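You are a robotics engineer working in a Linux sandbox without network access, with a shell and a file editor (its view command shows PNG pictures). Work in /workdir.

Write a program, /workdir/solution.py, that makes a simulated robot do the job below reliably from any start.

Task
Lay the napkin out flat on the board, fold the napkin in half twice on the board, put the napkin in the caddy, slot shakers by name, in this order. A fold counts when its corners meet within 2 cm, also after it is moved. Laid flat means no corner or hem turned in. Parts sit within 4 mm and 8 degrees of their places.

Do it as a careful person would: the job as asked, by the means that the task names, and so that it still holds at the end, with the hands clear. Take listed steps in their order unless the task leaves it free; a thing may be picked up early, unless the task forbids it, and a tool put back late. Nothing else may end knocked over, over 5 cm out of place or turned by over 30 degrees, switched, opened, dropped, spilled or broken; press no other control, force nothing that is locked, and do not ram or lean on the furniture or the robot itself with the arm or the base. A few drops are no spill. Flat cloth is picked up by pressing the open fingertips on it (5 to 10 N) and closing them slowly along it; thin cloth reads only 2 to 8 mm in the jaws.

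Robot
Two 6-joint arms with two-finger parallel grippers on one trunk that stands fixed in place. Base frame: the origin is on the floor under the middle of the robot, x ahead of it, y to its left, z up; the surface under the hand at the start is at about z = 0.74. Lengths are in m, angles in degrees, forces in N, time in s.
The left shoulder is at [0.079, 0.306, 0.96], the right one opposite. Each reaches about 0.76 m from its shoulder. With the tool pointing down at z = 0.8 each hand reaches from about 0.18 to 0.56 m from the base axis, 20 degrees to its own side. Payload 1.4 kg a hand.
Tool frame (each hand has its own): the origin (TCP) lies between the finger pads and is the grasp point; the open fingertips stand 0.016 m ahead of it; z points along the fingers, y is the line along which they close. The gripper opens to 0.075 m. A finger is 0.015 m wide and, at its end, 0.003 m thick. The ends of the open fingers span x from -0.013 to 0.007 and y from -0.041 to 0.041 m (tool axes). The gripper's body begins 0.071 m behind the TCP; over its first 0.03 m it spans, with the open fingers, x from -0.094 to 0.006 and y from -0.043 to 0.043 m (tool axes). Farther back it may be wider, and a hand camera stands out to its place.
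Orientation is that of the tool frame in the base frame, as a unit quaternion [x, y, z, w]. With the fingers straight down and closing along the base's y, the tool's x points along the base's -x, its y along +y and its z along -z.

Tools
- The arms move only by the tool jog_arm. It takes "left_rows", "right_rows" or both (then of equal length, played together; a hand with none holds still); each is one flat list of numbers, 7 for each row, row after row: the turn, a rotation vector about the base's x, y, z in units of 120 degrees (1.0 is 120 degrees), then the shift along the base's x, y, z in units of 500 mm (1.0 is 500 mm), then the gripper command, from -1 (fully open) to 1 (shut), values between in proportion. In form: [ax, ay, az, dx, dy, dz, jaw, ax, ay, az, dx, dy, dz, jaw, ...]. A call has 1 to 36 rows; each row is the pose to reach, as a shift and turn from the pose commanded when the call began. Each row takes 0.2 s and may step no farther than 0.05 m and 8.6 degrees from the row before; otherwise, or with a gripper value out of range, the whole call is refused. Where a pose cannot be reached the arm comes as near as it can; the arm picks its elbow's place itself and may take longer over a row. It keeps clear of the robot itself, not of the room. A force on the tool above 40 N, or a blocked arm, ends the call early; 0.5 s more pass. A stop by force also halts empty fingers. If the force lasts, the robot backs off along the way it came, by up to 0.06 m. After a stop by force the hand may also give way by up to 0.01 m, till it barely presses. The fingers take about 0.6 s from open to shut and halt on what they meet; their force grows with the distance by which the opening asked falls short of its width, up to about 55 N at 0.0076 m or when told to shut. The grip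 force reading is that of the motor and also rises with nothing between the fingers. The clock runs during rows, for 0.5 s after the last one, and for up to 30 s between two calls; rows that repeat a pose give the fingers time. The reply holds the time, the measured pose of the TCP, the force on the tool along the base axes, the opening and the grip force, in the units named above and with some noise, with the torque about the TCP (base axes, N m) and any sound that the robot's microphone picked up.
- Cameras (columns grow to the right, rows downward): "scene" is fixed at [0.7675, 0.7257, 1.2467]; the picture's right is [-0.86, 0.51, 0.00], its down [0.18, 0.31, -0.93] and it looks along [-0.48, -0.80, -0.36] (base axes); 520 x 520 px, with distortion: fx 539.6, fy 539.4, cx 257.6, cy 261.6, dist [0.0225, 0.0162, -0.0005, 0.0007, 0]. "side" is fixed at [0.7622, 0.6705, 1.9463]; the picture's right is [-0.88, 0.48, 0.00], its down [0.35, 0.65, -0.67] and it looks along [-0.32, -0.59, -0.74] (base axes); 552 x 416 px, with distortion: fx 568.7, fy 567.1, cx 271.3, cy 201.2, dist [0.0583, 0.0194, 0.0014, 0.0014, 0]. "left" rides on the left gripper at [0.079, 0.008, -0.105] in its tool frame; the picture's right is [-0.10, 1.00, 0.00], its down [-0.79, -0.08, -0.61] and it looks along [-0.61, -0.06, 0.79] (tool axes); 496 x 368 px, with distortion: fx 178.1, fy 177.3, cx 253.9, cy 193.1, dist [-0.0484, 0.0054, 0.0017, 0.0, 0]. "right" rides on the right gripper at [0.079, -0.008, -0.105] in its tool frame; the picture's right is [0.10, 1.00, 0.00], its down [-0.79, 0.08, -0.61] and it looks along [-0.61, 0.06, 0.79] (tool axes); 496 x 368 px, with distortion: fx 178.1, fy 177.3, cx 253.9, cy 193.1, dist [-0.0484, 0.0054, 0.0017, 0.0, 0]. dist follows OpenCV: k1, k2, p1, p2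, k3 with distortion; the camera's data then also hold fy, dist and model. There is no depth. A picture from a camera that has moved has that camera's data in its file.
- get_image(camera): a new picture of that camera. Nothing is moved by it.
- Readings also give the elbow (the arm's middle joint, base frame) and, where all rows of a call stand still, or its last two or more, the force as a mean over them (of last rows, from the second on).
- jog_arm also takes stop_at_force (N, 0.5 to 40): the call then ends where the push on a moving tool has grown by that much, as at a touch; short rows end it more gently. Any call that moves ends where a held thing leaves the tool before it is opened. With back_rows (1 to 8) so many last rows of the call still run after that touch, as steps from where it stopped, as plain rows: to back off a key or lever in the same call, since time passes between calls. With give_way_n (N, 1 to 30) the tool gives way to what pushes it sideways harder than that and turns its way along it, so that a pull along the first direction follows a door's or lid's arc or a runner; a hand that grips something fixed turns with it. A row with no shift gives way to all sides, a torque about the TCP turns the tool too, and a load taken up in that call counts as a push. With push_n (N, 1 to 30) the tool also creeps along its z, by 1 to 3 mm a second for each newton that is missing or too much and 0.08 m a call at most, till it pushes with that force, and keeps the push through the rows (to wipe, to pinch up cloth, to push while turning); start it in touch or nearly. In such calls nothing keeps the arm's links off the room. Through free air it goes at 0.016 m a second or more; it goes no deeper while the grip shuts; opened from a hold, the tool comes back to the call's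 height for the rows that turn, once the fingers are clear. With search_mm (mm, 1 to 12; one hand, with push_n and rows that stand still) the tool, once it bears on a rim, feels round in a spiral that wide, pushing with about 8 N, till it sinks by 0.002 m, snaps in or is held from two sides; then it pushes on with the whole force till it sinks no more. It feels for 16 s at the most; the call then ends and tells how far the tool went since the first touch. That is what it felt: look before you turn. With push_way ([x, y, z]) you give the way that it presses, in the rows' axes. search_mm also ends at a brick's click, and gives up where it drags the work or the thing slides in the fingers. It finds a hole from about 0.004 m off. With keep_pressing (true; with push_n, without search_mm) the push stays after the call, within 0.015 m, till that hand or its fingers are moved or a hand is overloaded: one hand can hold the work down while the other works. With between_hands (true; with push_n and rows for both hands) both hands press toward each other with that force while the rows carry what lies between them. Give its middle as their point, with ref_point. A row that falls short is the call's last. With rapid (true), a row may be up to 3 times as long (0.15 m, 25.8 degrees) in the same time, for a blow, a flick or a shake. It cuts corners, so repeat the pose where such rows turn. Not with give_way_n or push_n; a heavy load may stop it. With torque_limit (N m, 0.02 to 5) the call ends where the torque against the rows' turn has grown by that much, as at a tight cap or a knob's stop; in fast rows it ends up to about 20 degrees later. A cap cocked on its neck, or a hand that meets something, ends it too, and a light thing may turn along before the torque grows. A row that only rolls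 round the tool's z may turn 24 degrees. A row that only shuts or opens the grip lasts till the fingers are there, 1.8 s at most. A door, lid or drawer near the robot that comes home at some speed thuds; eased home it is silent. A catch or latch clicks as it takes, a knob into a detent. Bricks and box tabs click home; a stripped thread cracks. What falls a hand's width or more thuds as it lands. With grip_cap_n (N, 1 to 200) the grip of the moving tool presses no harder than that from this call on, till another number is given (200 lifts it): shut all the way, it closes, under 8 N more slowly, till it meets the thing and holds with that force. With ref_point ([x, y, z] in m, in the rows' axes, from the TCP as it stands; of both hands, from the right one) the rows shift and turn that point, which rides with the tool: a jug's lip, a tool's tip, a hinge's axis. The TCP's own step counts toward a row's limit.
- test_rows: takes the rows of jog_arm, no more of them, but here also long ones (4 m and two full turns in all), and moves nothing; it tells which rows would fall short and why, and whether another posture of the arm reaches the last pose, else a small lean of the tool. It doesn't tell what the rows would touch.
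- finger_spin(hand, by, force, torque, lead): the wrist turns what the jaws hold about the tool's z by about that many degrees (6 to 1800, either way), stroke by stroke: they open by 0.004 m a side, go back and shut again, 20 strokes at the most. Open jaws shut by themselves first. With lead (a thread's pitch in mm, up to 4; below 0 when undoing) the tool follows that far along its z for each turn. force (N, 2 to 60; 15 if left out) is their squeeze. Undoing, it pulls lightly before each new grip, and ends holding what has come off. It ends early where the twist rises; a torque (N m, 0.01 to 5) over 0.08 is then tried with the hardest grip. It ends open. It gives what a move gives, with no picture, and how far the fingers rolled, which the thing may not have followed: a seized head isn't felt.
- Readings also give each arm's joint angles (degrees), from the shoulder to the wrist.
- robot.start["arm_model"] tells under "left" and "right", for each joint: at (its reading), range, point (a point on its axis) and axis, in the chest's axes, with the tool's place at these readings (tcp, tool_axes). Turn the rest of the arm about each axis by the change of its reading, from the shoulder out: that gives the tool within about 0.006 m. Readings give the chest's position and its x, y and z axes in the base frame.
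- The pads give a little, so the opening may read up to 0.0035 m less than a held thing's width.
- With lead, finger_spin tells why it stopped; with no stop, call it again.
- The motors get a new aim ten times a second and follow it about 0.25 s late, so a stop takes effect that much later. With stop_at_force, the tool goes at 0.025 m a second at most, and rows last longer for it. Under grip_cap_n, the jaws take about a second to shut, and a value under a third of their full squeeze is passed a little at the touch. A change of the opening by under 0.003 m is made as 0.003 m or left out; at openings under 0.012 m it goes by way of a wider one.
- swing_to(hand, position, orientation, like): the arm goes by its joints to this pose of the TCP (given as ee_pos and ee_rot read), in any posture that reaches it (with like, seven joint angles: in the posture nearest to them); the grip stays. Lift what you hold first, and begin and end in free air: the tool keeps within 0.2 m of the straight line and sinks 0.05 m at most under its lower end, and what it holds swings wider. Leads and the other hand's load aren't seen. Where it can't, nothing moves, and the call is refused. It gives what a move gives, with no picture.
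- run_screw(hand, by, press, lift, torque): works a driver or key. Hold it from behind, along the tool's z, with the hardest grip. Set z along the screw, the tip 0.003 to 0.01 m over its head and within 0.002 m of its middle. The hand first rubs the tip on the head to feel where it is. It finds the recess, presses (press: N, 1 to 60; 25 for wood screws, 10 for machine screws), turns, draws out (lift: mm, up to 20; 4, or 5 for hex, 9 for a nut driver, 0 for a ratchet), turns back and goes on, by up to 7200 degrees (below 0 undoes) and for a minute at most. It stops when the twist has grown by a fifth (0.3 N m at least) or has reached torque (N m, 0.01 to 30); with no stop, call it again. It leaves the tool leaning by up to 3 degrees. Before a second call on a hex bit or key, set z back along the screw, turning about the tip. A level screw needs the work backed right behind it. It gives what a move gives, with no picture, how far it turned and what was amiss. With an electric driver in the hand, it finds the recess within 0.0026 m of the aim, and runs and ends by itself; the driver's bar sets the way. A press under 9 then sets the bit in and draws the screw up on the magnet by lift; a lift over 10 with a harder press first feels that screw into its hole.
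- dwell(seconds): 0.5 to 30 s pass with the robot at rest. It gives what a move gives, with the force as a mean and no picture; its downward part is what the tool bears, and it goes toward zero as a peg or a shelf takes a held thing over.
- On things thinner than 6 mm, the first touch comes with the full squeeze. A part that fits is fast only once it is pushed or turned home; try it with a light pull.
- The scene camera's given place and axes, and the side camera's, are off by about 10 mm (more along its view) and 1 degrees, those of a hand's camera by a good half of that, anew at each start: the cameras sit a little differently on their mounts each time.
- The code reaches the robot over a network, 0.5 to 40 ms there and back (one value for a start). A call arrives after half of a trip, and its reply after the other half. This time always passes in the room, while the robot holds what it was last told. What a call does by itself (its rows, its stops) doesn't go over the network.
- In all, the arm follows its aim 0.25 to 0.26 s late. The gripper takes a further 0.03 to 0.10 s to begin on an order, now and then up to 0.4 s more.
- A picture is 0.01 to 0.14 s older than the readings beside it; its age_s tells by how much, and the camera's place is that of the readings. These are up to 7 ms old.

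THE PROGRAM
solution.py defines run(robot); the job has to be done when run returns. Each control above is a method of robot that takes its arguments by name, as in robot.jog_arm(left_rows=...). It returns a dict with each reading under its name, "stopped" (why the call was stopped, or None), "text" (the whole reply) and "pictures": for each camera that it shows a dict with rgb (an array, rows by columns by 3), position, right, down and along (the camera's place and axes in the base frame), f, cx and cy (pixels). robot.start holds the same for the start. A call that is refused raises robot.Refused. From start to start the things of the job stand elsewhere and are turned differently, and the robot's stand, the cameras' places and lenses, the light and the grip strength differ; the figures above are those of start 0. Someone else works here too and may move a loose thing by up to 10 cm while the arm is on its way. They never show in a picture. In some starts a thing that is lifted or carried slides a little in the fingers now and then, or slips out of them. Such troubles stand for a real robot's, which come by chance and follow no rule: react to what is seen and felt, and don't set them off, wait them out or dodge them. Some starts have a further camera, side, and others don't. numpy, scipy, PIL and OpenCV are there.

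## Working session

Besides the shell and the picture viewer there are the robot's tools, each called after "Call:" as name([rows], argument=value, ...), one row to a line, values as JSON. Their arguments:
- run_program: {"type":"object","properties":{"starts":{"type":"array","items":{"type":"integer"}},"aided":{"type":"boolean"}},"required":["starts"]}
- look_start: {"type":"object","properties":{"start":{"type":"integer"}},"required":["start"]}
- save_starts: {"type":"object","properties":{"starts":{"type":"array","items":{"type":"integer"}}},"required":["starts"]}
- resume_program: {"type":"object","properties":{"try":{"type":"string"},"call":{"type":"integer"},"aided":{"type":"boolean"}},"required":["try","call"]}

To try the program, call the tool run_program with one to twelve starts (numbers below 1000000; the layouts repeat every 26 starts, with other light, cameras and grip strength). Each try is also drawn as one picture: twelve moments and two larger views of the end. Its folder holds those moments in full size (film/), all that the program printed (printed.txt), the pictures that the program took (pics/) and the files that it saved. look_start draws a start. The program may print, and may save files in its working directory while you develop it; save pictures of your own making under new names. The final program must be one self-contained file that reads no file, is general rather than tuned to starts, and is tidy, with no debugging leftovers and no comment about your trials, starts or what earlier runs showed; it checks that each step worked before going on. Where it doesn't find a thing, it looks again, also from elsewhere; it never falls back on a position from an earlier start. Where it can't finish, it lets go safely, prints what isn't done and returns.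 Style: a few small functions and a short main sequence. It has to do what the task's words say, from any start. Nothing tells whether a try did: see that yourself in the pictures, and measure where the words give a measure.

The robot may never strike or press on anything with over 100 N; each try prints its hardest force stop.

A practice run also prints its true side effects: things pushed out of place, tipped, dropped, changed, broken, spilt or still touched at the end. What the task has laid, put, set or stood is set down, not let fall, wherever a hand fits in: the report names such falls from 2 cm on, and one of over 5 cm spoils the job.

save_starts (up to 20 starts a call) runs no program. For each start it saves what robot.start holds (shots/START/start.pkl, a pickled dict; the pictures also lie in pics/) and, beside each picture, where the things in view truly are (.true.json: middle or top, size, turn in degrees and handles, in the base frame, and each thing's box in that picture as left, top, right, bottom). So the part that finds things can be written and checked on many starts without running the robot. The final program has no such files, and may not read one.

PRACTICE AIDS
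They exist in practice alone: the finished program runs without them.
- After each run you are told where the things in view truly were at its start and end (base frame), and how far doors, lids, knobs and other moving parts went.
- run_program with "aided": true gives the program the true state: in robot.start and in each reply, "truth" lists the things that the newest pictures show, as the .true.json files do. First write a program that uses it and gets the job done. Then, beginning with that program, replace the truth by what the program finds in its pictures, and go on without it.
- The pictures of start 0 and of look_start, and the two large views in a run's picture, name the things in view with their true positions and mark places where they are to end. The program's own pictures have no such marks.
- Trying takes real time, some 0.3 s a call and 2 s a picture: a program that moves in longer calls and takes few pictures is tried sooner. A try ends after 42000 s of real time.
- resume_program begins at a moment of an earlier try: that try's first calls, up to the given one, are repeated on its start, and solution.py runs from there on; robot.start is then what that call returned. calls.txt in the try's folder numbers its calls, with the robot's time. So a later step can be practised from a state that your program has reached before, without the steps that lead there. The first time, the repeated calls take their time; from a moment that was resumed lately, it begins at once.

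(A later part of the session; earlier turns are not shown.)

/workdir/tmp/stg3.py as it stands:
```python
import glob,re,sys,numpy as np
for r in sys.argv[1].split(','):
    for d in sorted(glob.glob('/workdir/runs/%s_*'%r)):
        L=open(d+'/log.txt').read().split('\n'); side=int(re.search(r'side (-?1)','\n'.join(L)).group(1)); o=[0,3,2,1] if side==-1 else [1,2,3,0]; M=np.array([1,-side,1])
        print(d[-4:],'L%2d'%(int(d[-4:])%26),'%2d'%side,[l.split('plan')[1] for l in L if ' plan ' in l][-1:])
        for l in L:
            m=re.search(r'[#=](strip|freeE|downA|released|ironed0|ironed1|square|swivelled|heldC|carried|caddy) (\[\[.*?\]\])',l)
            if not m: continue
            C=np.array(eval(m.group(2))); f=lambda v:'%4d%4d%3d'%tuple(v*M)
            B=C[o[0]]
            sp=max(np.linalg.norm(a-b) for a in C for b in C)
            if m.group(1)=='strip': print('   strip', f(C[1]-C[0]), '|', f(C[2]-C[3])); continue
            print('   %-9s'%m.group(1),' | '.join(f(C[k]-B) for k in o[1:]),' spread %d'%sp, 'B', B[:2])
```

```bash
cd /workdir; ls; cmp solution.py tmp/plain132.py && echo same; wc -l solution.py; ls parts; cat parts/62_folds.py
```

```text
__pycache__
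build.sh
dev
devbuild.sh
exp
last.sh
parts
parts_old111
parts_old115
parts_old117
parts_old119
parts_old120
parts_old121
parts_old122
parts_old123
parts_old124
parts_old125
parts_old128
pics
runs
shots
show.py
solution.py
start0
tmp
same
1937 solution.py
10_geometry.py
20_view.py
30_world.py
40_rig.py
50_napkin_sight.py
60_cloth.py
62_folds.py
70_shaker_sight.py
80_shakers.py
90_main.py


# ---------------------------------------------------------------- folding

HEM_X = 0.255                                      # a hem nearer to the robot than this is hard to pinch
WAD = 0.005                                        # a single corner that reads thicker than this is badly held
# The way of the held hem, ahead and up from where it is to end: the cloth hangs free, then its lower half is laid down.
HANGING = np.array([-0.09, 0, 0.335])
LANDING = np.array([[-0.065, 0, 0.3], [0.005, 0, 0.255], [0.07, 0, 0.195], [0.145, 0, 0.125]])
TURNED_BACK = np.array([0.1, 0, 0.1])
LOWERING = np.array([[0.07, 0, 0.082], [0.038, 0, 0.058]])
LAYING = np.array([[0.015, 0, 0.03], [0, 0, 0.012]])
PIN_LEAN = np.radians(5)                           # of a hand that smooths a corner out, onto its inner finger
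PIN_REACH = 0.455                                  # how far from its base it can lean like that
# Where the fingertips end, from the middle of the lower hem, by the side toward which the second fold goes.
HEM_AIMS = {-1: np.array([[0.025, 0.14, 0], [-0.003, -0.148, 0]]), 1: np.array([[0.02, 0.144, 0], [0.005, -0.148, 0]])}
STRIP, SQUARE = (NAPKIN_SIDE / 2, NAPKIN_SIDE), (NAPKIN_SIDE / 2, NAPKIN_SIDE / 2)
TRAIL = 0.137                                      # a sliding cloth swings round a point this far behind the fingertips
SWUNG = -65                                        # where the closed corner is to point, for the way to the caddy
FLIP_HEIGHT = 0.115
FLIP_SPAN = 0.138                                  # between the fingertips that hold an end of the doubled napkin
PIN_AIM = (0.025, -0.024)                          # where the near fingertips come down, from the corner below them
# Ways to keep the hands apart in the flip, the best first: the near hand's lean, the far hand's roll and its tilt.
FLIP_POSTURES = ((32, 0, 0), (39, 0, 0), (46, 0, 0), (32, 20, 0), (32, 0, 10), (39, 20, 10), (24, 0, 0))
FLIP_REACH = 0.66                                  # how far from its base a leaning hand can still hold a corner


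def push_away(rig, napkin):
    """Slides the flat napkin till both hands have room at its near hem, clear of the shakers; returns it as it lies."""
    for _ in range(3):
        short = HEM_X - napkin.corners[1:3, 0].min()
        if short < 0.01:
            break
        step = np.array([short + 0.01, board_top(rig)[1, 3] + 0.142 - napkin.corners[1, 1], 0])
        start = onto_board(rig, napkin.side_middle(3) - 0.07 * AHEAD, short + 0.03)
        stroke(rig, start, start + step)
        napkin = see_napkin(rig)
    return napkin


def hem_frame(left, right):
    """The frame at the middle of a near hem, from its corners."""
    return pose((left + right) / 2, yawed(heading_of(left - right) - 90))


def grips_at(rig, frame, tips):
    """The hands as they are turned now, in the axes of this frame, with their fingertips at these points of it."""
    turns = {hand: frame[:3, :3].T @ rig.tool(hand)[:3, :3] for hand in tips}
    return {hand: pose(tips[hand] - R @ TIP, R) for hand, R in turns.items()}


def paths_through(stations):
    """The hands' paths through stations, each a frame and the two hands' poses in it."""
    return {hand: [frame @ grips[hand] for frame, grips in stations] for hand in HANDS}


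def move_hem(rig, stations, speed, taut=None):
    if rig.go(paths_through(stations), speed, taut) or not holds_cloth(rig, HANDS):
        raise Unfinished("the napkin was lost while it was being folded")


def lower_half(rig, hands):
    """That part of the held napkin which lies on the board."""
    below = napkin_on_board(rig, [rig.look(hand) for hand in hands])
    if below is None:
        raise Unfinished("the lower half of the napkin is not to be seen")
    return below


def lower_hem(rig):
    below = lower_half(rig, HANDS)
    return hem_frame(below.farthest(direction(135)), below.farthest(direction(-135)))


def drape(rig, grips, side):
    """Lets the held napkin hang and lays its lower half well on the board; returns the frame of that half's hem."""
    middle = board_top(rig)[:3, 3]
    wished = at_height([max(middle[0] - 0.145, 0.325), middle[1] + 0.009 * side - 0.005], BOARD_Z)
    corner = wished + 0.143 * LEFT
    wished -= np.clip(rig.distance("left", corner) - PIN_REACH, 0, 0.033) * direction(rig.bearing("left", corner))
    place, way_up = wished + [0.02, 0.012, 0], []
    for _ in range(3):
        move_hem(rig, [(pose(place + step), grips) for step in (*way_up, HANGING, *LANDING, TURNED_BACK)], 0.1, LEFT)
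        hem = lower_hem(rig)
        astray = hem[:3, 3] - wished
        log("astray", mm(astray))
        if abs(astray[1]) < 0.025 and hem[0, 3] > middle[0] - 0.175:
            break
        place, way_up = place - astray * [0.4, 0.8, 0], [np.array([0.08, 0, 0.17]), np.array([0.01, 0, 0.26])]
    return hem


def lay_hem(rig, hem, grips, pinches):
    """Lays the held hem on the one below. The left hand smooths its corner out and pins it while the right draws the hem straight."""
    grips = {**grips, "left": leaned(grips["left"], 1.2 * PIN_LEAN * np.cross(direction(135), UP))}
    stretch = np.linalg.norm(apply(grips["left"], TIP) - apply(grips["right"], TIP)) - np.linalg.norm(rig.tip("left") - rig.tip("right")); log("slack1", round(stretch * 1000))
    eased = {hand: shifted(T, -side_of(hand) * max(stretch, 0) / 2 * LEFT) for hand, T in grips.items()}
    move_hem(rig, [(hem @ pose(step), eased) for step in LOWERING], 0.06, LEFT)
    hem = lower_hem(rig)
    move_hem(rig, [(hem @ pose(step), eased) for step in LAYING], 0.06)
    rig.settle({hand: hem @ pose(LAYING[-1]) @ T for hand, T in eased.items()}, 0.002, tries=1); probe("placed")
    smooth_down(rig, {"left": pinches["left"]})
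    corner = lower_half(rig, ["right"]).farthest(hem[:3, :3] @ direction(-135))
    moved = np.clip(apply(np.linalg.inv(hem), corner)[1] + 0.157, -0.01, 0.002); log("moved", mm(apply(np.linalg.inv(hem), corner)))
    rig.settle({"right": hem @ pose(LAYING[-1] + moved * LEFT) @ grips["right"]}, 0.003, tries=1); probe("straight")


def first_fold(rig, napkin, side, depth):
    """Lifts the flat napkin by its near corners and lays it down doubled; returns whether it stayed in the hands."""
    left, right = napkin.corners[1:3]
    hem = hem_frame(left, right)
    # The weave gives differently at the two corners: the left is pushed in along its diagonal, the right pleated.
    pinches = {"left": hem_pinch(left, hem[:3, :3] @ direction(135), depth, 45, 0),
               "right": pleat(right, hem[:3, :3] @ direction(45), 45, 0.012, 0.045)}
    try:
        if not pick_up(rig, pinches) or max(map(rig.gap, HANDS)) > WAD:
            return False
        left_tip, right_tip = HEM_AIMS[side]
        grips = grips_at(rig, hem, {"left": left_tip + (depth - 0.027) * direction(-45), "right": right_tip})
        move_hem(rig, [(hem @ pose([0.04, 0, 0.17]), grips)], 0.1)
        lay_hem(rig, drape(rig, grips, side), grips, pinches)
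    except Unfinished as trouble:
        log("TROUBLE", trouble); probe("lost")
        return False
    finally:
        let_go(rig, pinches)
    return True


def fold_once(rig, side):
    """Lays the napkin flat and folds it in half, open toward the robot; returns it as it lies."""
    for depth in (0.027, 0.027, 0.029, 0.031, 0.027, 0.034):
        if first_fold(rig, push_away(rig, lay_flat(rig)), side, depth):
            TAG[0] = "strip"
            strip = see_napkin(rig, STRIP); result(rig, "strip")
            if strip.misfit(*STRIP) < 2:
                return strip
    raise Unfinished("the napkin is not folded in half")


class Flip:
    """Turning one end of the doubled napkin over onto the other like a page; `side` is 1 to the left, -1 to the right."""

    def __init__(self, rig, strip, side):
        self.rig, self.side, self.pinches, self.lifted_from = rig, side, {}, {}
        self.near, self.far = HANDS[::self.side]
        self.corners = strip.corners[[1, 0] if self.side < 0 else [2, 3]]
        self.yaw = hem_frame(strip.corners[:2].mean(0), strip.corners[2:].mean(0))[:3, :3]

    def step(self, ahead, along, up):
        return np.array([ahead, self.side * along, up])

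    def near_grip(self, turned, lean, toward=25):
        """The near hand about its fingertips; it turns so that the held corner ends up pointing outward."""
        upright = tool_pose(np.zeros(3), self.side * (90 * turned - 45))
        return leaned(upright, np.radians(lean) * np.cross(direction(-self.side * toward), UP))

    def move(self, steps, far_tip, speed, taut=None):
        """Takes the held end through steps of (frame, share of the near hand's turn, of the far one's)."""
        ways = [[(frame, {self.near: self.near_grip(near_turned, lean),
                          self.far: leaned(tool_pose(far_tip, self.side * (45 + roll - 75 * far_turned)), -np.radians(tilt) * LEFT)})
                 for frame, near_turned, far_turned in steps] for lean, roll, tilt in FLIP_POSTURES]
        way = next((way for way in ways if self.rig.have_room(paths_through(way), taut)), None); log("posture", [k for k, w in enumerate(ways) if w is way], len(steps))
        if way or len(steps) == 1:
            move_hem(self.rig, way or ways[0], speed, taut)
        else:
            for step in steps:
                self.move([step], far_tip, speed, taut)

    def take_open_corner(self, depth):
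        """Pinches the open corner and lifts it a little; returns whether both layers came along."""
        rig, hand, outward = self.rig, self.near, self.yaw @ unit(self.step(-1, -1, 0))
        self.pinches[hand] = hem_pinch(self.corners[0], outward, depth, -45 * self.side, 0.002)
        if not pick_up(rig, self.pinches, 0.012):
            return False
        low, spot = rig.tool(hand), at_height(rig.tip(hand), BOARD_Z); probe("heldA")
        raised = {hand: shifted(low, spot + 0.05 * UP - 0.03 * outward - rig.tip(hand))}
        rig.go(raised, 0.08); TAG[0] = "peek"
        rig.settle(raised, 0.01, tries=2)
        seen = napkin_on_board(rig, [rig.look(hand)])
        both = seen is not None and (seen.farthest(outward) - spot) @ outward < -0.006; both = peeked(rig, hand, seen, spot, outward, both)
        rig.go({hand: pose(spot + 0.012 * UP, self.yaw) @ self.near_grip(0, 32) if both else low}, 0.1)
        return both and holds_cloth(rig, [hand])

    def make_room(self, target):
        """Leans the near hand away till the far one has room for this pose."""
        rig = self.rig
        for lean in (39, 46):
            if not rig.have_room(rig.ways({self.far: target})):
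                rig.go({self.near: pose(at_height(rig.tip(self.near), BOARD_Z + 0.016), self.yaw) @ self.near_grip(0, lean)}, 0.1); log("made room", lean)

    def take_closed_corner(self):
        """Takes the other corner of that end; returns whether it is held."""
        rig, hand, outward = self.rig, self.far, self.yaw @ unit(self.step(1, -1, 0))
        for depth in (0.027, 0.031, 0.035):
            target = hem_pinch(self.corners[1], outward, depth, 45 * self.side).pose(rig, hand)
            self.make_room(shifted(target, -0.006 * AHEAD))
            rig.travel({hand: shifted(target, 0.07 * UP)})
            seen = napkin_on_board(rig, [rig.look(hand)])
            if seen and np.linalg.norm(seen.farthest(outward) - self.corners[1]) < 0.045:
                self.corners[1] = seen.farthest(outward)
            pinch = {hand: hem_pinch(self.corners[1], outward, depth, 45 * self.side, 0.002)}
            if pick_up(rig, pinch, 0.012):
                self.pinches.update(pinch)
                return True
            let_go(rig, pinch)
        return False

    def pull(self, start):
        """How far the cloth has to be drawn back for the far hand to reach the end of the flip."""
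        def cost(pull):
            fold, end = apply(start, pull + [self.step(-0.075, 0.07, 0), self.step(FLIP_SPAN, 0.215, 0)])
            astray = np.linalg.norm(onto_board(self.rig, fold, 0.005) - fold) + max(0.25 - fold[0], 0)
            return max(self.rig.distance(self.far, end) - FLIP_REACH, 0) + 3 * astray + 0.1 * np.linalg.norm(pull)

        return min((self.step(-x, -y, 0) for x in np.arange(0, 0.061, 0.01) for y in np.arange(0, 0.121, 0.01)), key=cost)

    def lift(self):
        """Lifts the held end, with the hem between the hands taut, till it has just tipped toward the other end."""
        self.lifted_from = {hand: self.rig.tool(hand) for hand in HANDS}
        start = pose(at_height(self.rig.tip(self.near), BOARD_Z), self.yaw)
        lead, pull = self.side * apply(np.linalg.inv(start), self.rig.tip(self.far))[1], self.pull(start); log("span", mm(apply(np.linalg.inv(start), self.rig.tip(self.far))), "pull", mm(pull))
        steps = [(0.035 * UP, 0, 0), (0.075 * UP, 0.45, 0), (pull + FLIP_HEIGHT * UP, 1, 0), (pull + self.step(0, 0.06, FLIP_HEIGHT), 1, 0.3)]
        self.move([(start @ pose(step), *turned) for step, *turned in steps],
                  self.step(FLIP_SPAN, np.clip(lead - 0.012, -0.03, 0), 0.005), 0.1)

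    def lay_back(self):
        """Takes the end back to where it was lifted from, which straightens the doubled napkin again."""
        steps = (self.step(0, 0.03, 0.08), self.step(0, -0.015, 0.005))
        if self.lifted_from:
            self.rig.go({hand: [shifted(T, step) for step in steps] for hand, T in self.lifted_from.items()}, 0.1)

    def lower_end(self):
        """The frame at the open corner of the end that lies on the board."""
        below = lower_half(self.rig, [self.near])
        corner, closed = (below.farthest(self.yaw @ self.step(x, 1, 0)) for x in (-1, 1))
        hem = below.outline[np.abs(np.linalg.norm(below.outline - corner, axis=1) - 0.06) < 0.04]
        hem = hem[np.abs((hem - corner) @ unit(closed - corner)) < 0.02]
        yaws = [heading_of(closed - corner)] + ([heading_of(fit_line(hem)) + 90] if len(hem) > 30 else []); log("end yaws", np.round(wrap(np.array(yaws), 180)))
        return pose(corner, yawed(np.clip(np.mean(wrap(np.array(yaws), 180)), -20, 20)))

    def aim(self, end, short, height):
        """The frame of the near fingertips, this short of their place over the lower end and this high."""
        return end @ pose(self.step(PIN_AIM[0] - 0.005, PIN_AIM[1] + 0.003 - short, height))

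    def seen_again(self, end, reach):
        """The frame of the lower end, moved by up to this much to where its corner is now."""
        corner = corner_near(self.rig, self.rig.look(self.near), end[:3, 3], end[:3, :3] @ self.step(-1, 1, 0), reach); log("lower", mm(end[:3, 3] - board_top(self.rig)[:3, 3]), mm(corner - end[:3, 3]))
        return pose(corner, end[:3, :3])

    def lay_over(self):
        """Carries the held end over to the other one; returns the frame of that."""
        end, far_tip = self.lower_end(), FLIP_SPAN * AHEAD
        steps = ((0.1, FLIP_HEIGHT, 0.7), (0.07, 0.097, 1), (0.04, 0.065, 1))
        self.move([(self.aim(end, short, height), 1, turned) for short, height, turned in steps], far_tip, 0.1, end[:3, 0]); probe("mid")
        end = self.seen_again(end, 0.07)
        self.move([(self.aim(end, *step), 1, 1) for step in ((0.015, 0.04), (0, 0.022))], far_tip, 0.07, end[:3, 0]); probe("low")
        return end

    def free_closed_corner(self):
        """The far hand brushes its corner out and leaves, turning its camera away from the near hand."""
        rig, hand = self.rig, self.far
        rig.grip({hand: 0.03}, rows=4)
        height = BOARD_Z + 0.015 * (1 + abs(rig.tool(hand)[2, 1]))
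        crowded = np.linalg.norm(rig.tip(hand) - rig.tip(self.near)) < 0.11
        rig.go({hand: shifted(rig.tool(hand), self.step(0.015, 0.02 * (not crowded), height - rig.tip(hand)[2]))}, 0.08)
        for way in (((0.015, -0.01, 0.03), (0.025, -0.06, 0.055)), ((0.01, -0.04, 0.005), (0.02, -0.08, 0.03))):
            path = [shifted(leaned(rig.tool(hand), self.side * roll * UP), self.step(*step))
                    for roll, step in zip((0.25, 0.5, 0.5), (*way, (0.02, -0.15, 0.11)))]
            if not rig.go({hand: path}):
                break

    def set_open_corner(self, end):
        """The near hand pins its corner on the one below and smooths it out."""
        rig, hand, end = self.rig, self.near, self.seen_again(end, 0.03); probe("freeE")
        pinch = hem_pinch(end[:3, 3], end[:3, :3] @ unit(self.step(-1, 1, 0)), 0.027, 45 * self.side, -0.039 * PIN_LEAN)
        T = pinch.pose(rig, hand)
        down = rig.eased(hand, shifted(T, apply(end, self.step(*PIN_AIM, 0.016)) - apply(T, TIP)))
        rig.go({hand: down}, 0.05)
        rig.settle({hand: down}, tries=2); probe("downA"); snap2("downA", hand)
        smooth_down(rig, {hand: pinch})
        rig.rise([hand], BOARD_Z + 0.05, 0.1); probe("released")
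        for lean in (PIN_LEAN, 0.4 * PIN_LEAN):
            self.iron(end, lean); probe("ironed%d" % (lean < PIN_LEAN))

    def iron(self, end, lean):
        """One finger pins the layers farther in, while the other strokes out the curl that the pinch left in the corner."""
        rig, hand, outward = self.rig, self.near, end[:3, :3] @ unit(self.step(-1, 1, 0))
        pinch = hem_pinch(end[:3, 3], outward, 0.05, 45 * self.side, -0.062 * lean)
        T = pinch.pose(rig, hand)
        down = rig.eased(hand, shifted(T, apply(end, self.step(*PIN_AIM, 0.02)) - 0.03 * outward - apply(T, TIP)))
        rig.openings[hand] = 0.0
        rig.go({hand: [shifted(down, 0.03 * UP), down]}, 0.05)
        rig.settle({hand: down}, 0.003, tries=1)
        smooth_down(rig, {hand: pinch})
        rig.rise([hand], BOARD_Z + 0.05, 0.1)


def second_fold(rig, strip, side, depth):
    """Folds the doubled napkin over; returns whether it stayed in the hands."""
    flip = Flip(rig, strip, side)
    if not all_on_board(rig, flip.corners, 0.015):
        step = max((onto_board(rig, corner, 0.032) - corner for corner in flip.corners), key=np.linalg.norm)
        start = strip.middle + unit(step) * [0.045, 0.09, 0]
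        stroke(rig, start, start + step); log("slid", mm(step))
        return False
    try:
        if not flip.take_open_corner(depth) or not flip.take_closed_corner():
            return False
        probe("heldE")
        flip.lift(); probe("top2"); snap2("top2", flip.near)
        end = flip.lay_over()
        flip.free_closed_corner()
        flip.set_open_corner(end)
    except Unfinished as trouble:
        log("TROUBLE", trouble); probe("lost")
        flip.lay_back()
        return False
    finally:
        let_go(rig, flip.pinches)
    return True


def fold_again(rig, strip, side):
    """Folds the doubled napkin in half once more; returns it as it lies."""
    for depth in (0.029, 0.033, 0.03, 0.036, 0.033, 0.04):
        shape = SQUARE if second_fold(rig, strip, side, depth) else STRIP; TAG[0] = "square" if shape == SQUARE else "again"
        strip = see_napkin(rig, shape); result(rig, TAG[0])
        if strip.misfit(*SQUARE) < 1.5:
            return strip
        if strip.misfit(*STRIP) > 2:
            break
    raise Unfinished("the napkin is not folded twice")


# ---------------------------------------------------------------- putting the napkin away

def in_compartment(rig, points, margin):
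    local = apply(np.linalg.inv(compartment(rig)), points)
    return (np.abs(local[..., :2]) < COMPARTMENT_SIZE / 2 - margin).all()


def swing_round(rig, napkin, closed):
    """Slides the folded napkin by its closed corner away from the caddy's rim and round; returns where that corner went."""
    start = napkin.farthest(direction(closed)) - 0.028 * direction(closed)
    pivot = start - TRAIL * direction(closed)
    end = pivot + TRAIL * direction(SWUNG)
    pivot = pivot + max((onto_board(rig, end, 0.06) - end)[1], 0) * (LEFT + 0.5 * AHEAD)
    arc = [onto_board(rig, pivot + TRAIL * direction(heading), 0.03) for heading in np.linspace(closed, SWUNG, 8)]
    return stroke(rig, start, arc, turning=SWUNG - closed)


def draw_into_caddy(rig, napkin, closed):
    """Takes the folded napkin by its closed corner and draws it low over the rim into the caddy."""
    inside, outward = compartment(rig), direction(closed)
    corner = napkin.farthest(outward)
    hand = min(HANDS, key=lambda hand: max(rig.distance(hand, corner), rig.distance(hand, inside[:3, 3])))
    pinches = {hand: hem_pinch(corner, outward, 0.04, 0, 0.002)}
    try:
        if pick_up(rig, pinches, 0.022):
            probe("heldC")
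            tip = rig.tip(hand)
            way = direction(heading_of(inside[:3, 3] - tip))
            end, R = inside[:3, 3] + 0.083 * way, yawed(wrap(heading_of(way) - closed)) @ rig.tool(hand)[:3, :3]
            path = [at_height(tip + share * (end - tip), z) for share, z in ((0.15, 0.795), (0.8, 0.795), (1, 0.762))]
            rig.go({hand: [pose(point - R @ TIP, R) for point in path]}, 0.07); probe("carried")
            rig.grip({hand: 0.026}, rows=4)
    finally:
        let_go(rig, pinches)


def put_in_caddy(rig, napkin, side):
    """Brings the folded napkin into the caddy with its closed corner ahead, which keeps its layers together."""
    closed = napkin.yaw - 45 * side
    for _ in range(7):
        closed += wrap(napkin.yaw + 45 - closed, 90); log("closed", round(closed), "truly", closed_truly(rig))
        corner = napkin.farthest(direction(closed))
        spot, inside = corner - 0.028 * direction(closed), at_height(compartment(rig)[:3, 3], BOARD_Z)
        if in_compartment(rig, spot, 0.02) or in_compartment(rig, napkin.middle, 0.03):
            start = napkin.middle if in_compartment(rig, napkin.middle, 0.03) else spot
            stroke(rig, start, inside + 0.9 * (start - napkin.middle))
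        elif closed > -28:
            end = swing_round(rig, napkin, closed); TAG[0] = "swivelled"
            napkin = see_napkin(rig); result(rig, "swivelled")
            closed = heading_of(end - napkin.middle)
            continue
        elif not all_on_board(rig, [corner], 0.016):
            stroke(rig, napkin.middle, napkin.middle + onto_board(rig, corner, 0.03) - corner)
            napkin = see_napkin(rig)
            continue
        else:
            draw_into_caddy(rig, napkin, closed)
        napkin = see_napkin_at_caddy(rig); result(rig, "caddy")
        if in_compartment(rig, napkin.outline, -0.012):
            return
    raise Unfinished("the napkin is not in the caddy")
```

```bash
cd /workdir; cmp solution.py tmp/plain132.py && echo same; cat parts/90_main.py; cat exp/base.py; cat devbuild.sh; ls runs | tail -20
```

```text
same


# ---------------------------------------------------------------- the job

def clear_hands(rig):
    """Opens the hands and takes them away from everything."""
    rig.grip(dict.fromkeys(HANDS, 0.045), rows=3)
    rig.busy.clear()
    rig.travel({})


def run(robot):
    rig = Rig(robot)
    steps = ["lay the napkin flat and fold it", "fold it again", "put it in the caddy", "slot the shakers"]
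    try:
        survey(rig)
        side = 1 if board_top(rig)[1, 3] > 0.02 else -1
        strip = fold_once(rig, side)
        steps.pop(0)
        napkin = fold_again(rig, strip, side)
        steps.pop(0)
        put_in_caddy(rig, napkin, side)
        steps.pop(0)
        slot_shakers(rig)
    except (Unfinished, robot.Refused) as trouble:
        print(f"Stopped because {trouble}. Not done: {'; '.join(steps)}.")
    clear_hands(rig)
X, Y = np.eye(3)[:2]
START = int(os.getcwd().split("start")[-1].split("_")[0]) if "start" in os.getcwd() else 0
def state(rig, tag, cams=()):
    for c in cams or ("scene",):
        im = SPY[0].get_image(camera=c)["pictures"][c]["rgb"]
        if cams: cv2.imwrite("s%03d_%s_%s.png" % (SPY[0].n, tag, c), im[..., ::-1])
    C = truth("napkin", "own_corners"); B = truth("board", "top")
    d = lambda i, j: int(round(1000 * np.linalg.norm(C[i] - C[j])))
    log("@" + tag, ((C - B) * 1000).round().astype(int).tolist(), "sides", [d(0, 1), d(1, 2), d(2, 3), d(3, 0)], "diag", [d(0, 2), d(1, 3)],
        "open", truth("napkin", "lies_open"), "top", int(1000 * (truth("napkin", "top_z") - BOARD_Z)))
    return C
def resumed(robot, run, k):
    import glob
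    return restore(robot, sorted(glob.glob("/workdir/runs/%s_start%d/cp*.pkl" % (run, START)))[k], START)[0]
def variant():
    L = open("/workdir/tmp/queue.txt").read().split("\n"); open("/workdir/tmp/queue.txt", "w").write("\n".join(L[1:]))
    log("variant", L[0]); return eval("dict(" + L[0] + ")")
def spread(C):
    return int(1000 * max(np.linalg.norm(a - b) for a in C for b in C))

def truth_now(rig):
    SPY[0].get_image(camera="scene"); return truth("napkin", "own_corners")
def pairs(rig, tag):
    """corners relative to the board, in the order far-left, near-left, near-right, far-right of the flat napkin"""
    C = truth_now(rig)[[1, 2, 3, 0]]; D = ((C - board_top(rig)[:3, 3]) * 1000).round().astype(int)
    log("#" + tag, D.tolist(), "L", (D[0] - D[1]).tolist(), "R", (D[3] - D[2]).tolist(), "spread", spread(C)); return C
#!/bin/bash
cd /workdir; python3 tmp/strip.py tmp/plain.py
python3 - <<'P'
s=open('/workdir/tmp/plain.py').read()
open('/workdir/tmp/fallback.py','w').write('\nPLAIN = %r\n_aided = run\ndef run(robot):\n    if robot.start.get("truth"): return _aided(robot)\n    space = {"__name__": "plain"}; exec(PLAIN, space); space["run"](robot)\n'%s)
P
./build.sh exp/base.py exp/wrap.py "$@" tmp/fallback.py
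130_start3418
130_start3419
131_start3433
131_start3434
131_start3435
131_start3440
131_start3442
131_start3443
131_start3446
131_start3447
131_start3448
131_start3451
131_start3452
131_start3456
132_start10000
132_start10001
132_start10002
132_start10003
132_start10004
132_start10005
```

```bash
cd /workdir; cat parts/60_cloth.py
```

```text
# ---------------------------------------------------------------- handling the napkin

SLIDE = ([0, 13, 27, 45], [0, 0.003, 0.015, 0.02])  # tilts, and how far fingers that are pressed down at them slide ahead
SOFT_CORNER = np.array([0, 0.012, 0, 0])           # the weave lets the near left corner tuck under most easily


def pressing(newtons):
    return {"push_n": newtons, "push_way": [0, 0, -1]}


class Pinch:
    """Two places for the open fingertips; `share` is how much of the way between them the first finger goes."""

    def __init__(self, first, second, facing, share=0.5):
        self.middle, self.across = (first + second) / 2, unit((second - first) * [1, 1, 0])
        self.bite, self.slope = np.linalg.norm(second - first), np.arcsin(unit(second - first)[2])
        self.heading = facing + wrap(heading_of(self.across) + 90 - facing, 180)
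        self.drift = (share - 0.5) * self.across

    def pose(self, rig, hand):
        """The most upright pose for this pinch that the arm reaches and that keeps the fingers' broad roots above the shakers."""
        roots = self.middle + 0.09 * direction(self.heading)
        least = 9 if roots[1] > board_top(rig)[1, 3] + BOARD_SIZE[1] / 2 else 0
        poses = [leaned(tool_pose(self.middle - np.interp(tilt, *SLIDE) * direction(self.heading), self.heading, tilt),
                        self.slope * np.cross(self.across, UP)) for tilt in range(least, 48, 3)]
        return next((T for T in poses if rig.reaches(hand, T) and rig.reaches(hand, shifted(T, 0.04 * UP))),
                    rig.eased(hand, poses[0]))

    def rows(self, openings):
        """Rows in which the jaws go through these openings while the fingers keep to their shares."""
        return [(np.r_[self.drift * (openings[0] - opening), 0, 0, 0], opening) for opening in openings[1:]]


def hem_pinch(hem, outward, depth, facing, slope=0.004):
    """One finger holds the cloth down; the other, on the bare board, pushes all layers of the hem up to it."""
    return Pinch(hem - depth * outward + slope * UP, hem + 0.012 * outward, facing, share=0)


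def pleat(corner, inward, facing, inset, bite):
    """Both fingers, on the bare board beside a corner, push its two hems together."""
    middle, across = corner + inset * inward, np.cross(inward, UP)
    return Pinch(middle - bite / 2 * across, middle + bite / 2 * across, facing)


def level(rig, hands, rows=10):
    """Presses the open fingertips down and rocks each hand toward its finger that bears nothing yet."""
    rig.grip({hand: rig.openings[hand] for hand in hands}, rows=rows, **pressing(9))
    axes = {hand: rig.read_pose(hand)[:3, 0] for hand in hands}
    gains, before = np.ones(len(axes)), 0
    for _ in range(7):
        torques = np.array([axis @ rig.reading[hand + "_torque"] for hand, axis in axes.items()])
        rocked(rig, axes)
        if np.abs(torques).max() < 0.05:
            break
        gains, before = np.where(torques * before < 0, 0.6, 1) * gains, torques
        rocks = gains * np.clip(0.11 * torques, -0.022, 0.022)
        rig.jog({hand: [(np.r_[0, 0, 0, rock * axes[hand]], rig.openings[hand])] * 2 for hand, rock in zip(axes, rocks)}, **pressing(9))


def pick_up(rig, pinches, height=0.024):
    """Presses the fingertips on the cloth and closes them; returns whether every hand holds some."""
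    board = board_top(rig)
    poses = {hand: pinch.pose(rig, hand) for hand, pinch in pinches.items()}
    rig.openings.update({hand: pinch.bite for hand, pinch in pinches.items()})
    if rig.travel({hand: shifted(T, 0.05 * UP) for hand, T in poses.items()}):
        return False
    views = [rig.look(hand) for hand in pinches]
    above = {hand: shifted(board_top(rig) @ np.linalg.inv(board) @ T, 0.013 * UP) for hand, T in poses.items()}
    if rig.go(above, 0.1):
        return False
    rig.settle(above)
    level(rig, pinches)
    steps = np.r_[np.linspace(1, 0, int(max(pinch.bite for pinch in pinches.values()) / 0.0042) + 1), 0, 0, 0]
    if rig.jog({hand: pinch.rows(pinch.bite * steps) for hand, pinch in pinches.items()}, **pressing(7)):
        rig.grip(dict.fromkeys(pinches, 0.0), rows=3)
    rig.jog({hand: [(np.r_[0.01 * k * UP, 0, 0, 0], 0.0) for k in (1, 2)] for hand in pinches})
    rig.rise(pinches, BOARD_Z + height, 0.05)
    rig.busy |= set(pinches)
    return holds_cloth(rig, pinches)


def holds_cloth(rig, hands):
    return all(0.0006 < rig.gap(hand) < 0.0075 for hand in hands)


def smooth_down(rig, pinches):
    """Presses the held cloth on what lies below and opens the jaws the way they closed, which smooths it out."""
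    rig.grip(dict.fromkeys(pinches, 0.0), rows=8, **pressing(4)); probe("pinned")
    rig.jog({hand: pinch.rows(np.r_[0, np.linspace(0.013, pinch.bite, 8), pinch.bite]) for hand, pinch in pinches.items()}, **pressing(4)); probe("smoothed")


def let_go(rig, pinches, height=CLEAR_Z):
    """Brings what the hands still hold down to the board, opens the jaws the way they closed and lifts them away."""
    high = [hand for hand in pinches if holds_cloth(rig, [hand]) and rig.tip(hand)[2] > BOARD_Z + 0.045]
    if high:
        rig.go({hand: shifted(rig.tool(hand), onto_board(rig, rig.tip(hand), 0.03) + 0.012 * UP - rig.tip(hand)) for hand in high}, 0.1)
    shut = {hand: pinch for hand, pinch in pinches.items() if rig.openings[hand] == 0}
    if shut:
        rig.jog({hand: pinch.rows(np.r_[0, np.linspace(0.013, pinch.bite, 5), pinch.bite]) for hand, pinch in shut.items()})
    rig.rise(pinches, height, 0.1)
    rig.busy -= set(pinches)


def onto_board(rig, point, margin):
    """The nearest point of the board's top that keeps this margin to its edges."""
    board, play = board_top(rig), BOARD_SIZE[:2] / 2 - margin
    return apply(board, [*np.clip(apply(np.linalg.inv(board), at_height(point, BOARD_Z))[:2], -play, play), 0])


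def all_on_board(rig, points, margin):
    return all(np.linalg.norm(onto_board(rig, point, margin) - point) < 1e-4 for point in points)


def place_on_board(rig, size, wished):
    """The frame of the place nearest to `wished` where a cloth of this size lies well on the board."""
    return pose(onto_board(rig, wished, np.divide(size, 2) + 0.016), board_top(rig)[:3, :3])


def stroke(rig, start, *legs, turning=0):
    """Presses the shut fingertips on the cloth and slides it along legs of one or more points; returns where they ended."""
    points = np.vstack([start, *legs])
    hand = min(HANDS, key=lambda hand: max(rig.distance(hand, point) for point in points))
    far = max(points, key=lambda point: rig.distance(hand, point))
    heading = 0 if rig.distance(hand, far) < 0.58 else rig.bearing(hand, far) - 90 * side_of(hand)
    if turning:
        heading = rig.bearing(hand, points.mean(0)) - turning / 2
    above = {hand: shifted(rig.eased(hand, tool_pose(far + 0.015 * UP, heading)), start - far)}
    rig.openings[hand] = 0.0
    if not rig.travel(above):
        rig.settle(above, 0.002)
        rig.grip({hand: 0.0}, rows=8, **pressing(5))
        for leg in map(np.atleast_2d, legs):
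            rolls = np.radians(np.linspace(0, -turning, len(leg) + 1)[1:])
            path = [shifted(rig.tool(hand), (point - rig.tip(hand)) * [1, 1, 0]) @ pose(0, turn(roll * UP)) for point, roll in zip(leg, rolls)]
            if rig.go({hand: path}, 0.06, **pressing(3)) or \
                    rig.go({hand: shifted(rig.tool(hand), (leg[-1] - rig.tip(hand)) * [0.7, 0.7, 0])}, 0.06, **pressing(3)):
                break
    end = rig.tip(hand)
    rig.rise([hand], BOARD_Z + 0.03, 0.08)
    return end


def lies_flat(rig, napkin):
    return napkin.is_flat() and all_on_board(rig, napkin.corners, 0.006)


def draw_corners_out(rig, napkin):
    """Draws each corner that needs it to its place on the board, the farthest first; returns the napkin as it then lies."""
    waiting = np.ones(4)
    for _ in range(4):
        place = place_on_board(rig, NAPKIN_SIDE + 0.01, (0.42, board_top(rig)[1, 3] - 0.005))
        local = apply(np.linalg.inv(place), napkin.corners) * CORNER_SIGNS
        astray = [0.01 * (not all_on_board(rig, [corner], 0.006)) for corner in napkin.corners]
        missing = waiting * (np.linalg.norm(np.maximum(NAPKIN_SIDE / 2 - local[:, :2], 0), axis=1) + astray)
        k = missing.argmax()
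        if missing[k] < (0.03 if lies_flat(rig, napkin) else 0.009):
            break
        start = onto_board(rig, napkin.corners[k] + 0.016 * napkin.inward(k), 0.008)
        stroke(rig, start, apply(place, CORNER_SIGNS[k] * (NAPKIN_SIDE / 2 - 0.01)))
        napkin, waiting[k] = see_napkin(rig), 0
    return napkin


def unroll_corner(rig, napkin, k, tries):
    """Slides a corner out over the board's edge, if there is room, and inward, so that what is tucked under there rolls out."""
    hems = [napkin.corners[(k + step) % 4] - napkin.corners[k] for step in (1, -1)]
    hems = [board_top(rig)[:3, :3] @ direction(90 * round(heading_of(hem) / 90)) for hem in hems]
    ways = []
    for inward, along, shortfall in zip(hems, hems[::-1], napkin.shortfalls()[[k, k - 1]]):
        start = napkin.corners[k] + 0.052 * inward + 0.035 * along
        edge = onto_board(rig, start - 0.3 * inward, 0.009)
        room = inward[1] < 0.5 and edge[0] > 0.2 and rig.distance(rig.nearer(edge), edge) < 0.57
        ways.append((room + shortfall, (start, edge, edge + 0.1 * inward) if room else (start, start + 0.09 * inward)))
    ways.sort(key=lambda way: -way[0]); log("unroll", k, tries, mm(napkin.shortfalls()), mm(ways[tries % 3 == 2][1]))
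    stroke(rig, *ways[tries % 3 == 2][1])


def lay_flat(rig):
    """Spreads the napkin by its corners till it lies flat; returns it as it lies."""
    napkin, unrolled = see_napkin(rig), [0] * 4
    for attempt in range(10):
        napkin = draw_corners_out(rig, napkin)
        if lies_flat(rig, napkin):
            return napkin
        k = np.argmax(napkin.flaws() + SOFT_CORNER - 0.005 * np.array(unrolled))
        if attempt > 2 or napkin.area > 0.8 and not napkin.is_flat() and napkin.angles()[k] > 96:
            unroll_corner(rig, napkin, k, unrolled[k])
            napkin, unrolled[k] = see_napkin(rig), unrolled[k] + 1
    raise Unfinished("the napkin does not lie flat")
```

```bash
cd /workdir; python3 tmp/stg3.py 131 2>&1 | cut -c1-220 | head -90; for d in runs/132_*; do echo $d $(wc -l < $d/calls.txt) $(ls -l --time-style=+%H:%M $d/calls.txt | awk '{print $6}'); done; ls runs/131_start3448 runs/132_start10000; nproc
```

```text
3433 L 1 -1 []
   strip   19 317  0 |   10 304-11
   freeE       15   7 11 |   14  18 28 |    9  24 28  spread 37 B [-172   25]
   downA       11   9  7 |   23  23 15 |   20  30 16  spread 39 B [-167   19]
3434 L 2  1 []
   strip    1-315  0 |   12-284 -3
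   freeE        8  18  1 |  152  38  4 |   34  28 23  spread 156 B [-89  59]
   downA        5  19  2 |  151  39  3 |   31  19  7  spread 155 B [-90  61]
   released    10  23  0 |  152  38  4 |   19  16 14  spread 156 B [-89  59]
   ironed0     11  23  0 |  155  27  4 |   12  12 11  spread 157 B [-85  44]
   ironed1     12  22  0 |  155  21  4 |   11  10 11  spread 156 B [-112   55]
   square      12  22  0 |  155  21  4 |   11  10 11  spread 156 B [-112   55]
   swivelled  -11  22  0 |   77 136  6 |   -2  17 11  spread 156 B [-79 104]
   heldC      -10  23  0 |   74 138  7 |    1  22 10  spread 156 B [-81 105]
   carried    -19   9 -1 |   10 158  3 |  -11  26  6  spread 158 B [ -72 -240]
   caddy      -19   9 -2 |   10 158  3 |  -12  25  7  spread 158 B [ -72 -240]
3435 L 3 -1 []
   strip   20 316  0 |   14 303  7
   freeE        8   5  1 |   20  17 30 |   30  12 23  spread 39 B [-152 -112]
   downA        7   5  1 |   29  27 29 |   34  20 18  spread 49 B [-154 -110]
   released     7   5  1 |   18   3 33 |   36  10 10  spread 38 B [-155 -110]
   ironed0      7   5  1 |   18 -28  2 |   42   3 14  spread 44 B [-146  -97]
   ironed1      7   5  1 |   13 -29  0 |   45   3  7  spread 45 B [-138  -87]
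   square       7   5  1 |   13 -29  0 |   45   3  7  spread 45 B [-138  -87]
   swivelled    6  -7  1 |  -26 -18  0 |   12 -44  7  spread 46 B [-97  28]
   heldC        6  -7  1 |  -26 -19  0 |   11 -47  8  spread 48 B [-94  21]
   carried      1  -9  1 |  -35   0  3 |  -21 -45  7  spread 50 B [ -66 -266]
   caddy        0  -8  1 |  -35   0  2 |  -21 -44  7  spread 49 B [ -65 -266]
3440 L 8 -1 []
   strip   19 317  0 |   12 301 -2
   freeE        5   5  1 |    9  20 25 |   22  14 17  spread 33 B [-141 -109]
   downA        5   6  2 |   22  33 30 |   29  24 17  spread 49 B [-141 -108]
   released     5   6  1 |   -3  -4 10 |   16  11 16  spread 25 B [-137 -105]
   ironed0      6   5  1 |   -4  -7  5 |    3  -6 11  spread 16 B [-129  -90]
   ironed1      6   5  1 |   -3  -8  5 |    4  -9 10  spread 16 B [-154 -108]
   square       6   5  1 |   -3  -8  5 |    4  -9 10  spread 16 B [-154 -108]
   swivelled    6  -4  0 |   -9   3  5 |   -8  -5 10  spread 17 B [-130   11]
   heldC        6  -4  0 |   -9   4  4 |   -6  -3  9  spread 17 B [-125    7]
   carried      0  -6  1 |   -2  10  6 |   -7   6  9  spread 16 B [ -28 -265]
   caddy       -1  -7  1 |   -2   9  6 |   -7   6  9  spread 16 B [ -28 -264]
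3442 L10 -1 []
   strip    8 320  0 |   10 301  0
   freeE       22   3  1 |   28   9 27 |   30  12 21  spread 39 B [-106 -137]
   downA       22   3  1 |   32  20 24 |   29  22 17  spread 44 B [-108 -136]
   released    20   3  1 |   14  -4  6 |   16  16  9  spread 24 B [-100 -133]
   ironed0     20   3  0 |   14  -7  3 |    8   0  9  spread 20 B [ -92 -120]
   ironed1     19   3  0 |   14  -9  2 |    4  -2 10  spread 19 B [-116 -138]
   square      19   3  0 |   14  -9  2 |    4  -2 10  spread 19 B [-116 -138]
   swivelled   13 -15  0 |    0 -16  2 |    1  -5 10  spread 19 B [-107  -21]
   heldC       12 -16  0 |   -1 -17  2 |    1  -5 10  spread 20 B [-99 -22]
   carried    -11 -14  1 |  -20  -2  1 |   -8  -2  8  spread 20 B [  -8 -262]
   caddy      -11 -13  1 |  -20  -1  2 |   -7  -1  8  spread 20 B [  -7 -262]
3443 L11 -1 []
   strip   25 319  0 |   30 302  1
   freeE       -3  12  1 |   18  20 25 |   24  18 23  spread 37 B [-148    0]
   downA       -3  13  3 |   22  29 21 |   27  25 16  spread 42 B [-149   -1]
   released    -3  13  1 |   14   5 15 |   19  23 23  spread 37 B [-149    2]
   ironed0     -3  14  0 |    2  -3  0 |    0   7  6  spread 17 B [-148    8]
   ironed1     -3  14  0 |   -1  -2  0 |   -3   5  4  spread 16 B [-153    5]
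   square      -3  14  0 |   -1  -2  0 |   -3   5  4  spread 16 B [-153    6]
   swivelled   14   3  0 |   -2   2  0 |    6   2  4  spread 16 B [-140   92]
   heldC       14   3  0 |   -2   3  0 |    6   2  4  spread 16 B [-135   88]
   carried     13  -4  2 |   -3   2  0 |   -1  -3  5  spread 17 B [ -54 -275]
   caddy       14  -4  2 |   -3   2  0 |    0  -3  4  spread 18 B [ -52 -275]
3446 L14  1 []
   strip   12-317  0 |   -4-304  7
   freeE        5  10 14 |   28   8 26 |   29  12 21  spread 39 B [-68  29]
   downA        5  11 14 |   33  21 21 |   31  22 14  spread 44 B [-70  27]
   released     1   9  8 |   14   6 13 |   10  14 11  spread 20 B [-68  24]
   ironed0      0   9  1 |   11   6  2 |   -5   2  4  spread 16 B [-70  22]
   ironed1     -1   8  1 |    9   5  2 |   -6  -2  5  spread 16 B [-97  49]
   square      -1   8  1 |    9   5  2 |   -6  -2  5  spread 16 B [-97  50]
   heldC       -2   8  1 |   11   4  2 |   -5  -3  5  spread 17 B [-93  52]
   carried     -8   3  0 |    3  13  0 |    0  -3  5  spread 17 B [ -20 -269]
   caddy       -8   2  0 |    3  13  0 |    0  -4  5  spread 17 B [ -20 -269]
3447 L15 -1 []
   strip   25 316  0 |   34 298  1
   freeE       -7  21  3 |   38  10 23 |   41  44 16  spread 62 B [-166  -68]
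   downA       -8  20  0 |   42  13 13 |   39  45  3  spread 59 B [-166  -70]
   released    -7  18  0 |    7  -9 13 |   40  46  6  spread 64 B [-165  -69]
   ironed0     -8  17  0 |    4 -10 14 |   35  49  5  spread 67 B [-162  -64]
   ironed1     -8  17  0 |    0 -11 14 |   37  52  2  spread 74 B [-156  -61]
   square      -8  17  0 |    0 -11 14 |   37  53  2  spread 74 B [-156  -62]
   swivelled   17   5  0 |  -12   1 14 |   48 -46  2  spread 77 B [-124   37]
   heldC       17   6  0 |  -12   2 14 |   48 -47  2  spread 78 B [-122   32]
3448 L16 -1 []
   strip   31 316  0 |   23 306 -3
   freeE        9   6  9 |   22  21 22 |   29  14 20  spread 37 B [-110 -102]
   downA        8   4  6 |   33  25 20 |   38  17 15  spread 45 B [-117  -96]
   released     8   3  5 |    5   0 15 |   31  13 20  spread 39 B [-115  -93]
runs/132_start10000 484 00:00
runs/132_start10001 598 00:00
runs/132_start10002 782 00:00
runs/132_start10003 450 00:00
runs/132_start10004 483 00:00
runs/132_start10005 575 00:00
runs/131_start3448:
calls.pkl
calls.txt
cp021.pkl
cp034.pkl
cp047.pkl
cp058.pkl
cp072.pkl
cp093.pkl
cp096.pkl
cp104.pkl
cp113.pkl
cp130.pkl
cp136.pkl
cp153.pkl
cp200.pkl
cp213.pkl
film
film.png
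k021_start.pkl
k034_draw_corner.pkl
k047_draw_corner.pkl
k058_draw_corner.pkl
k072_draw_corner.pkl
k093_first_fold.pkl
k096_first_fold.pkl
k104_first_fold.pkl
k113_strip.pkl
k130_peek.pkl
k136_peek.pkl
k153_peek.pkl
k200_square.pkl
k213_swivelled.pkl
log.txt
pics
printed.txt
s021_start.png
s034_draw_corner.png
s047_draw_corner.png
s058_draw_corner.png
s072_draw_corner.png
s093_first_fold.png
s096_first_fold.png
s099_pplaced.png
s101_ppinned.png
s103_psmoothed.png
s104_first_fold.png
s106_pstraight.png
s113_strip.png
s127_pheldA.png
s130_peek.png
s131_peek.png
s136_peek.png
s146_pheldE.png
s151_ptop2.png
s152_top2.png
s153_peek.png
s156_pmid.png
s160_plow.png
s165_pfreeE.png
s169_pdownA.png
s170_downA.png
s172_ppinned.png
s174_psmoothed.png
s177_preleased.png
s181_ppinned.png
s183_psmoothed.png
s186_pironed0.png
s190_ppinned.png
s192_psmoothed.png
s195_pironed1.png
s200_square.png
s213_swivelled.png
s227_pheldC.png
s229_pcarried.png
solution.py

runs/132_start10000:
calls.txt
film
film.png
pics
printed.txt
solution.py
2
```

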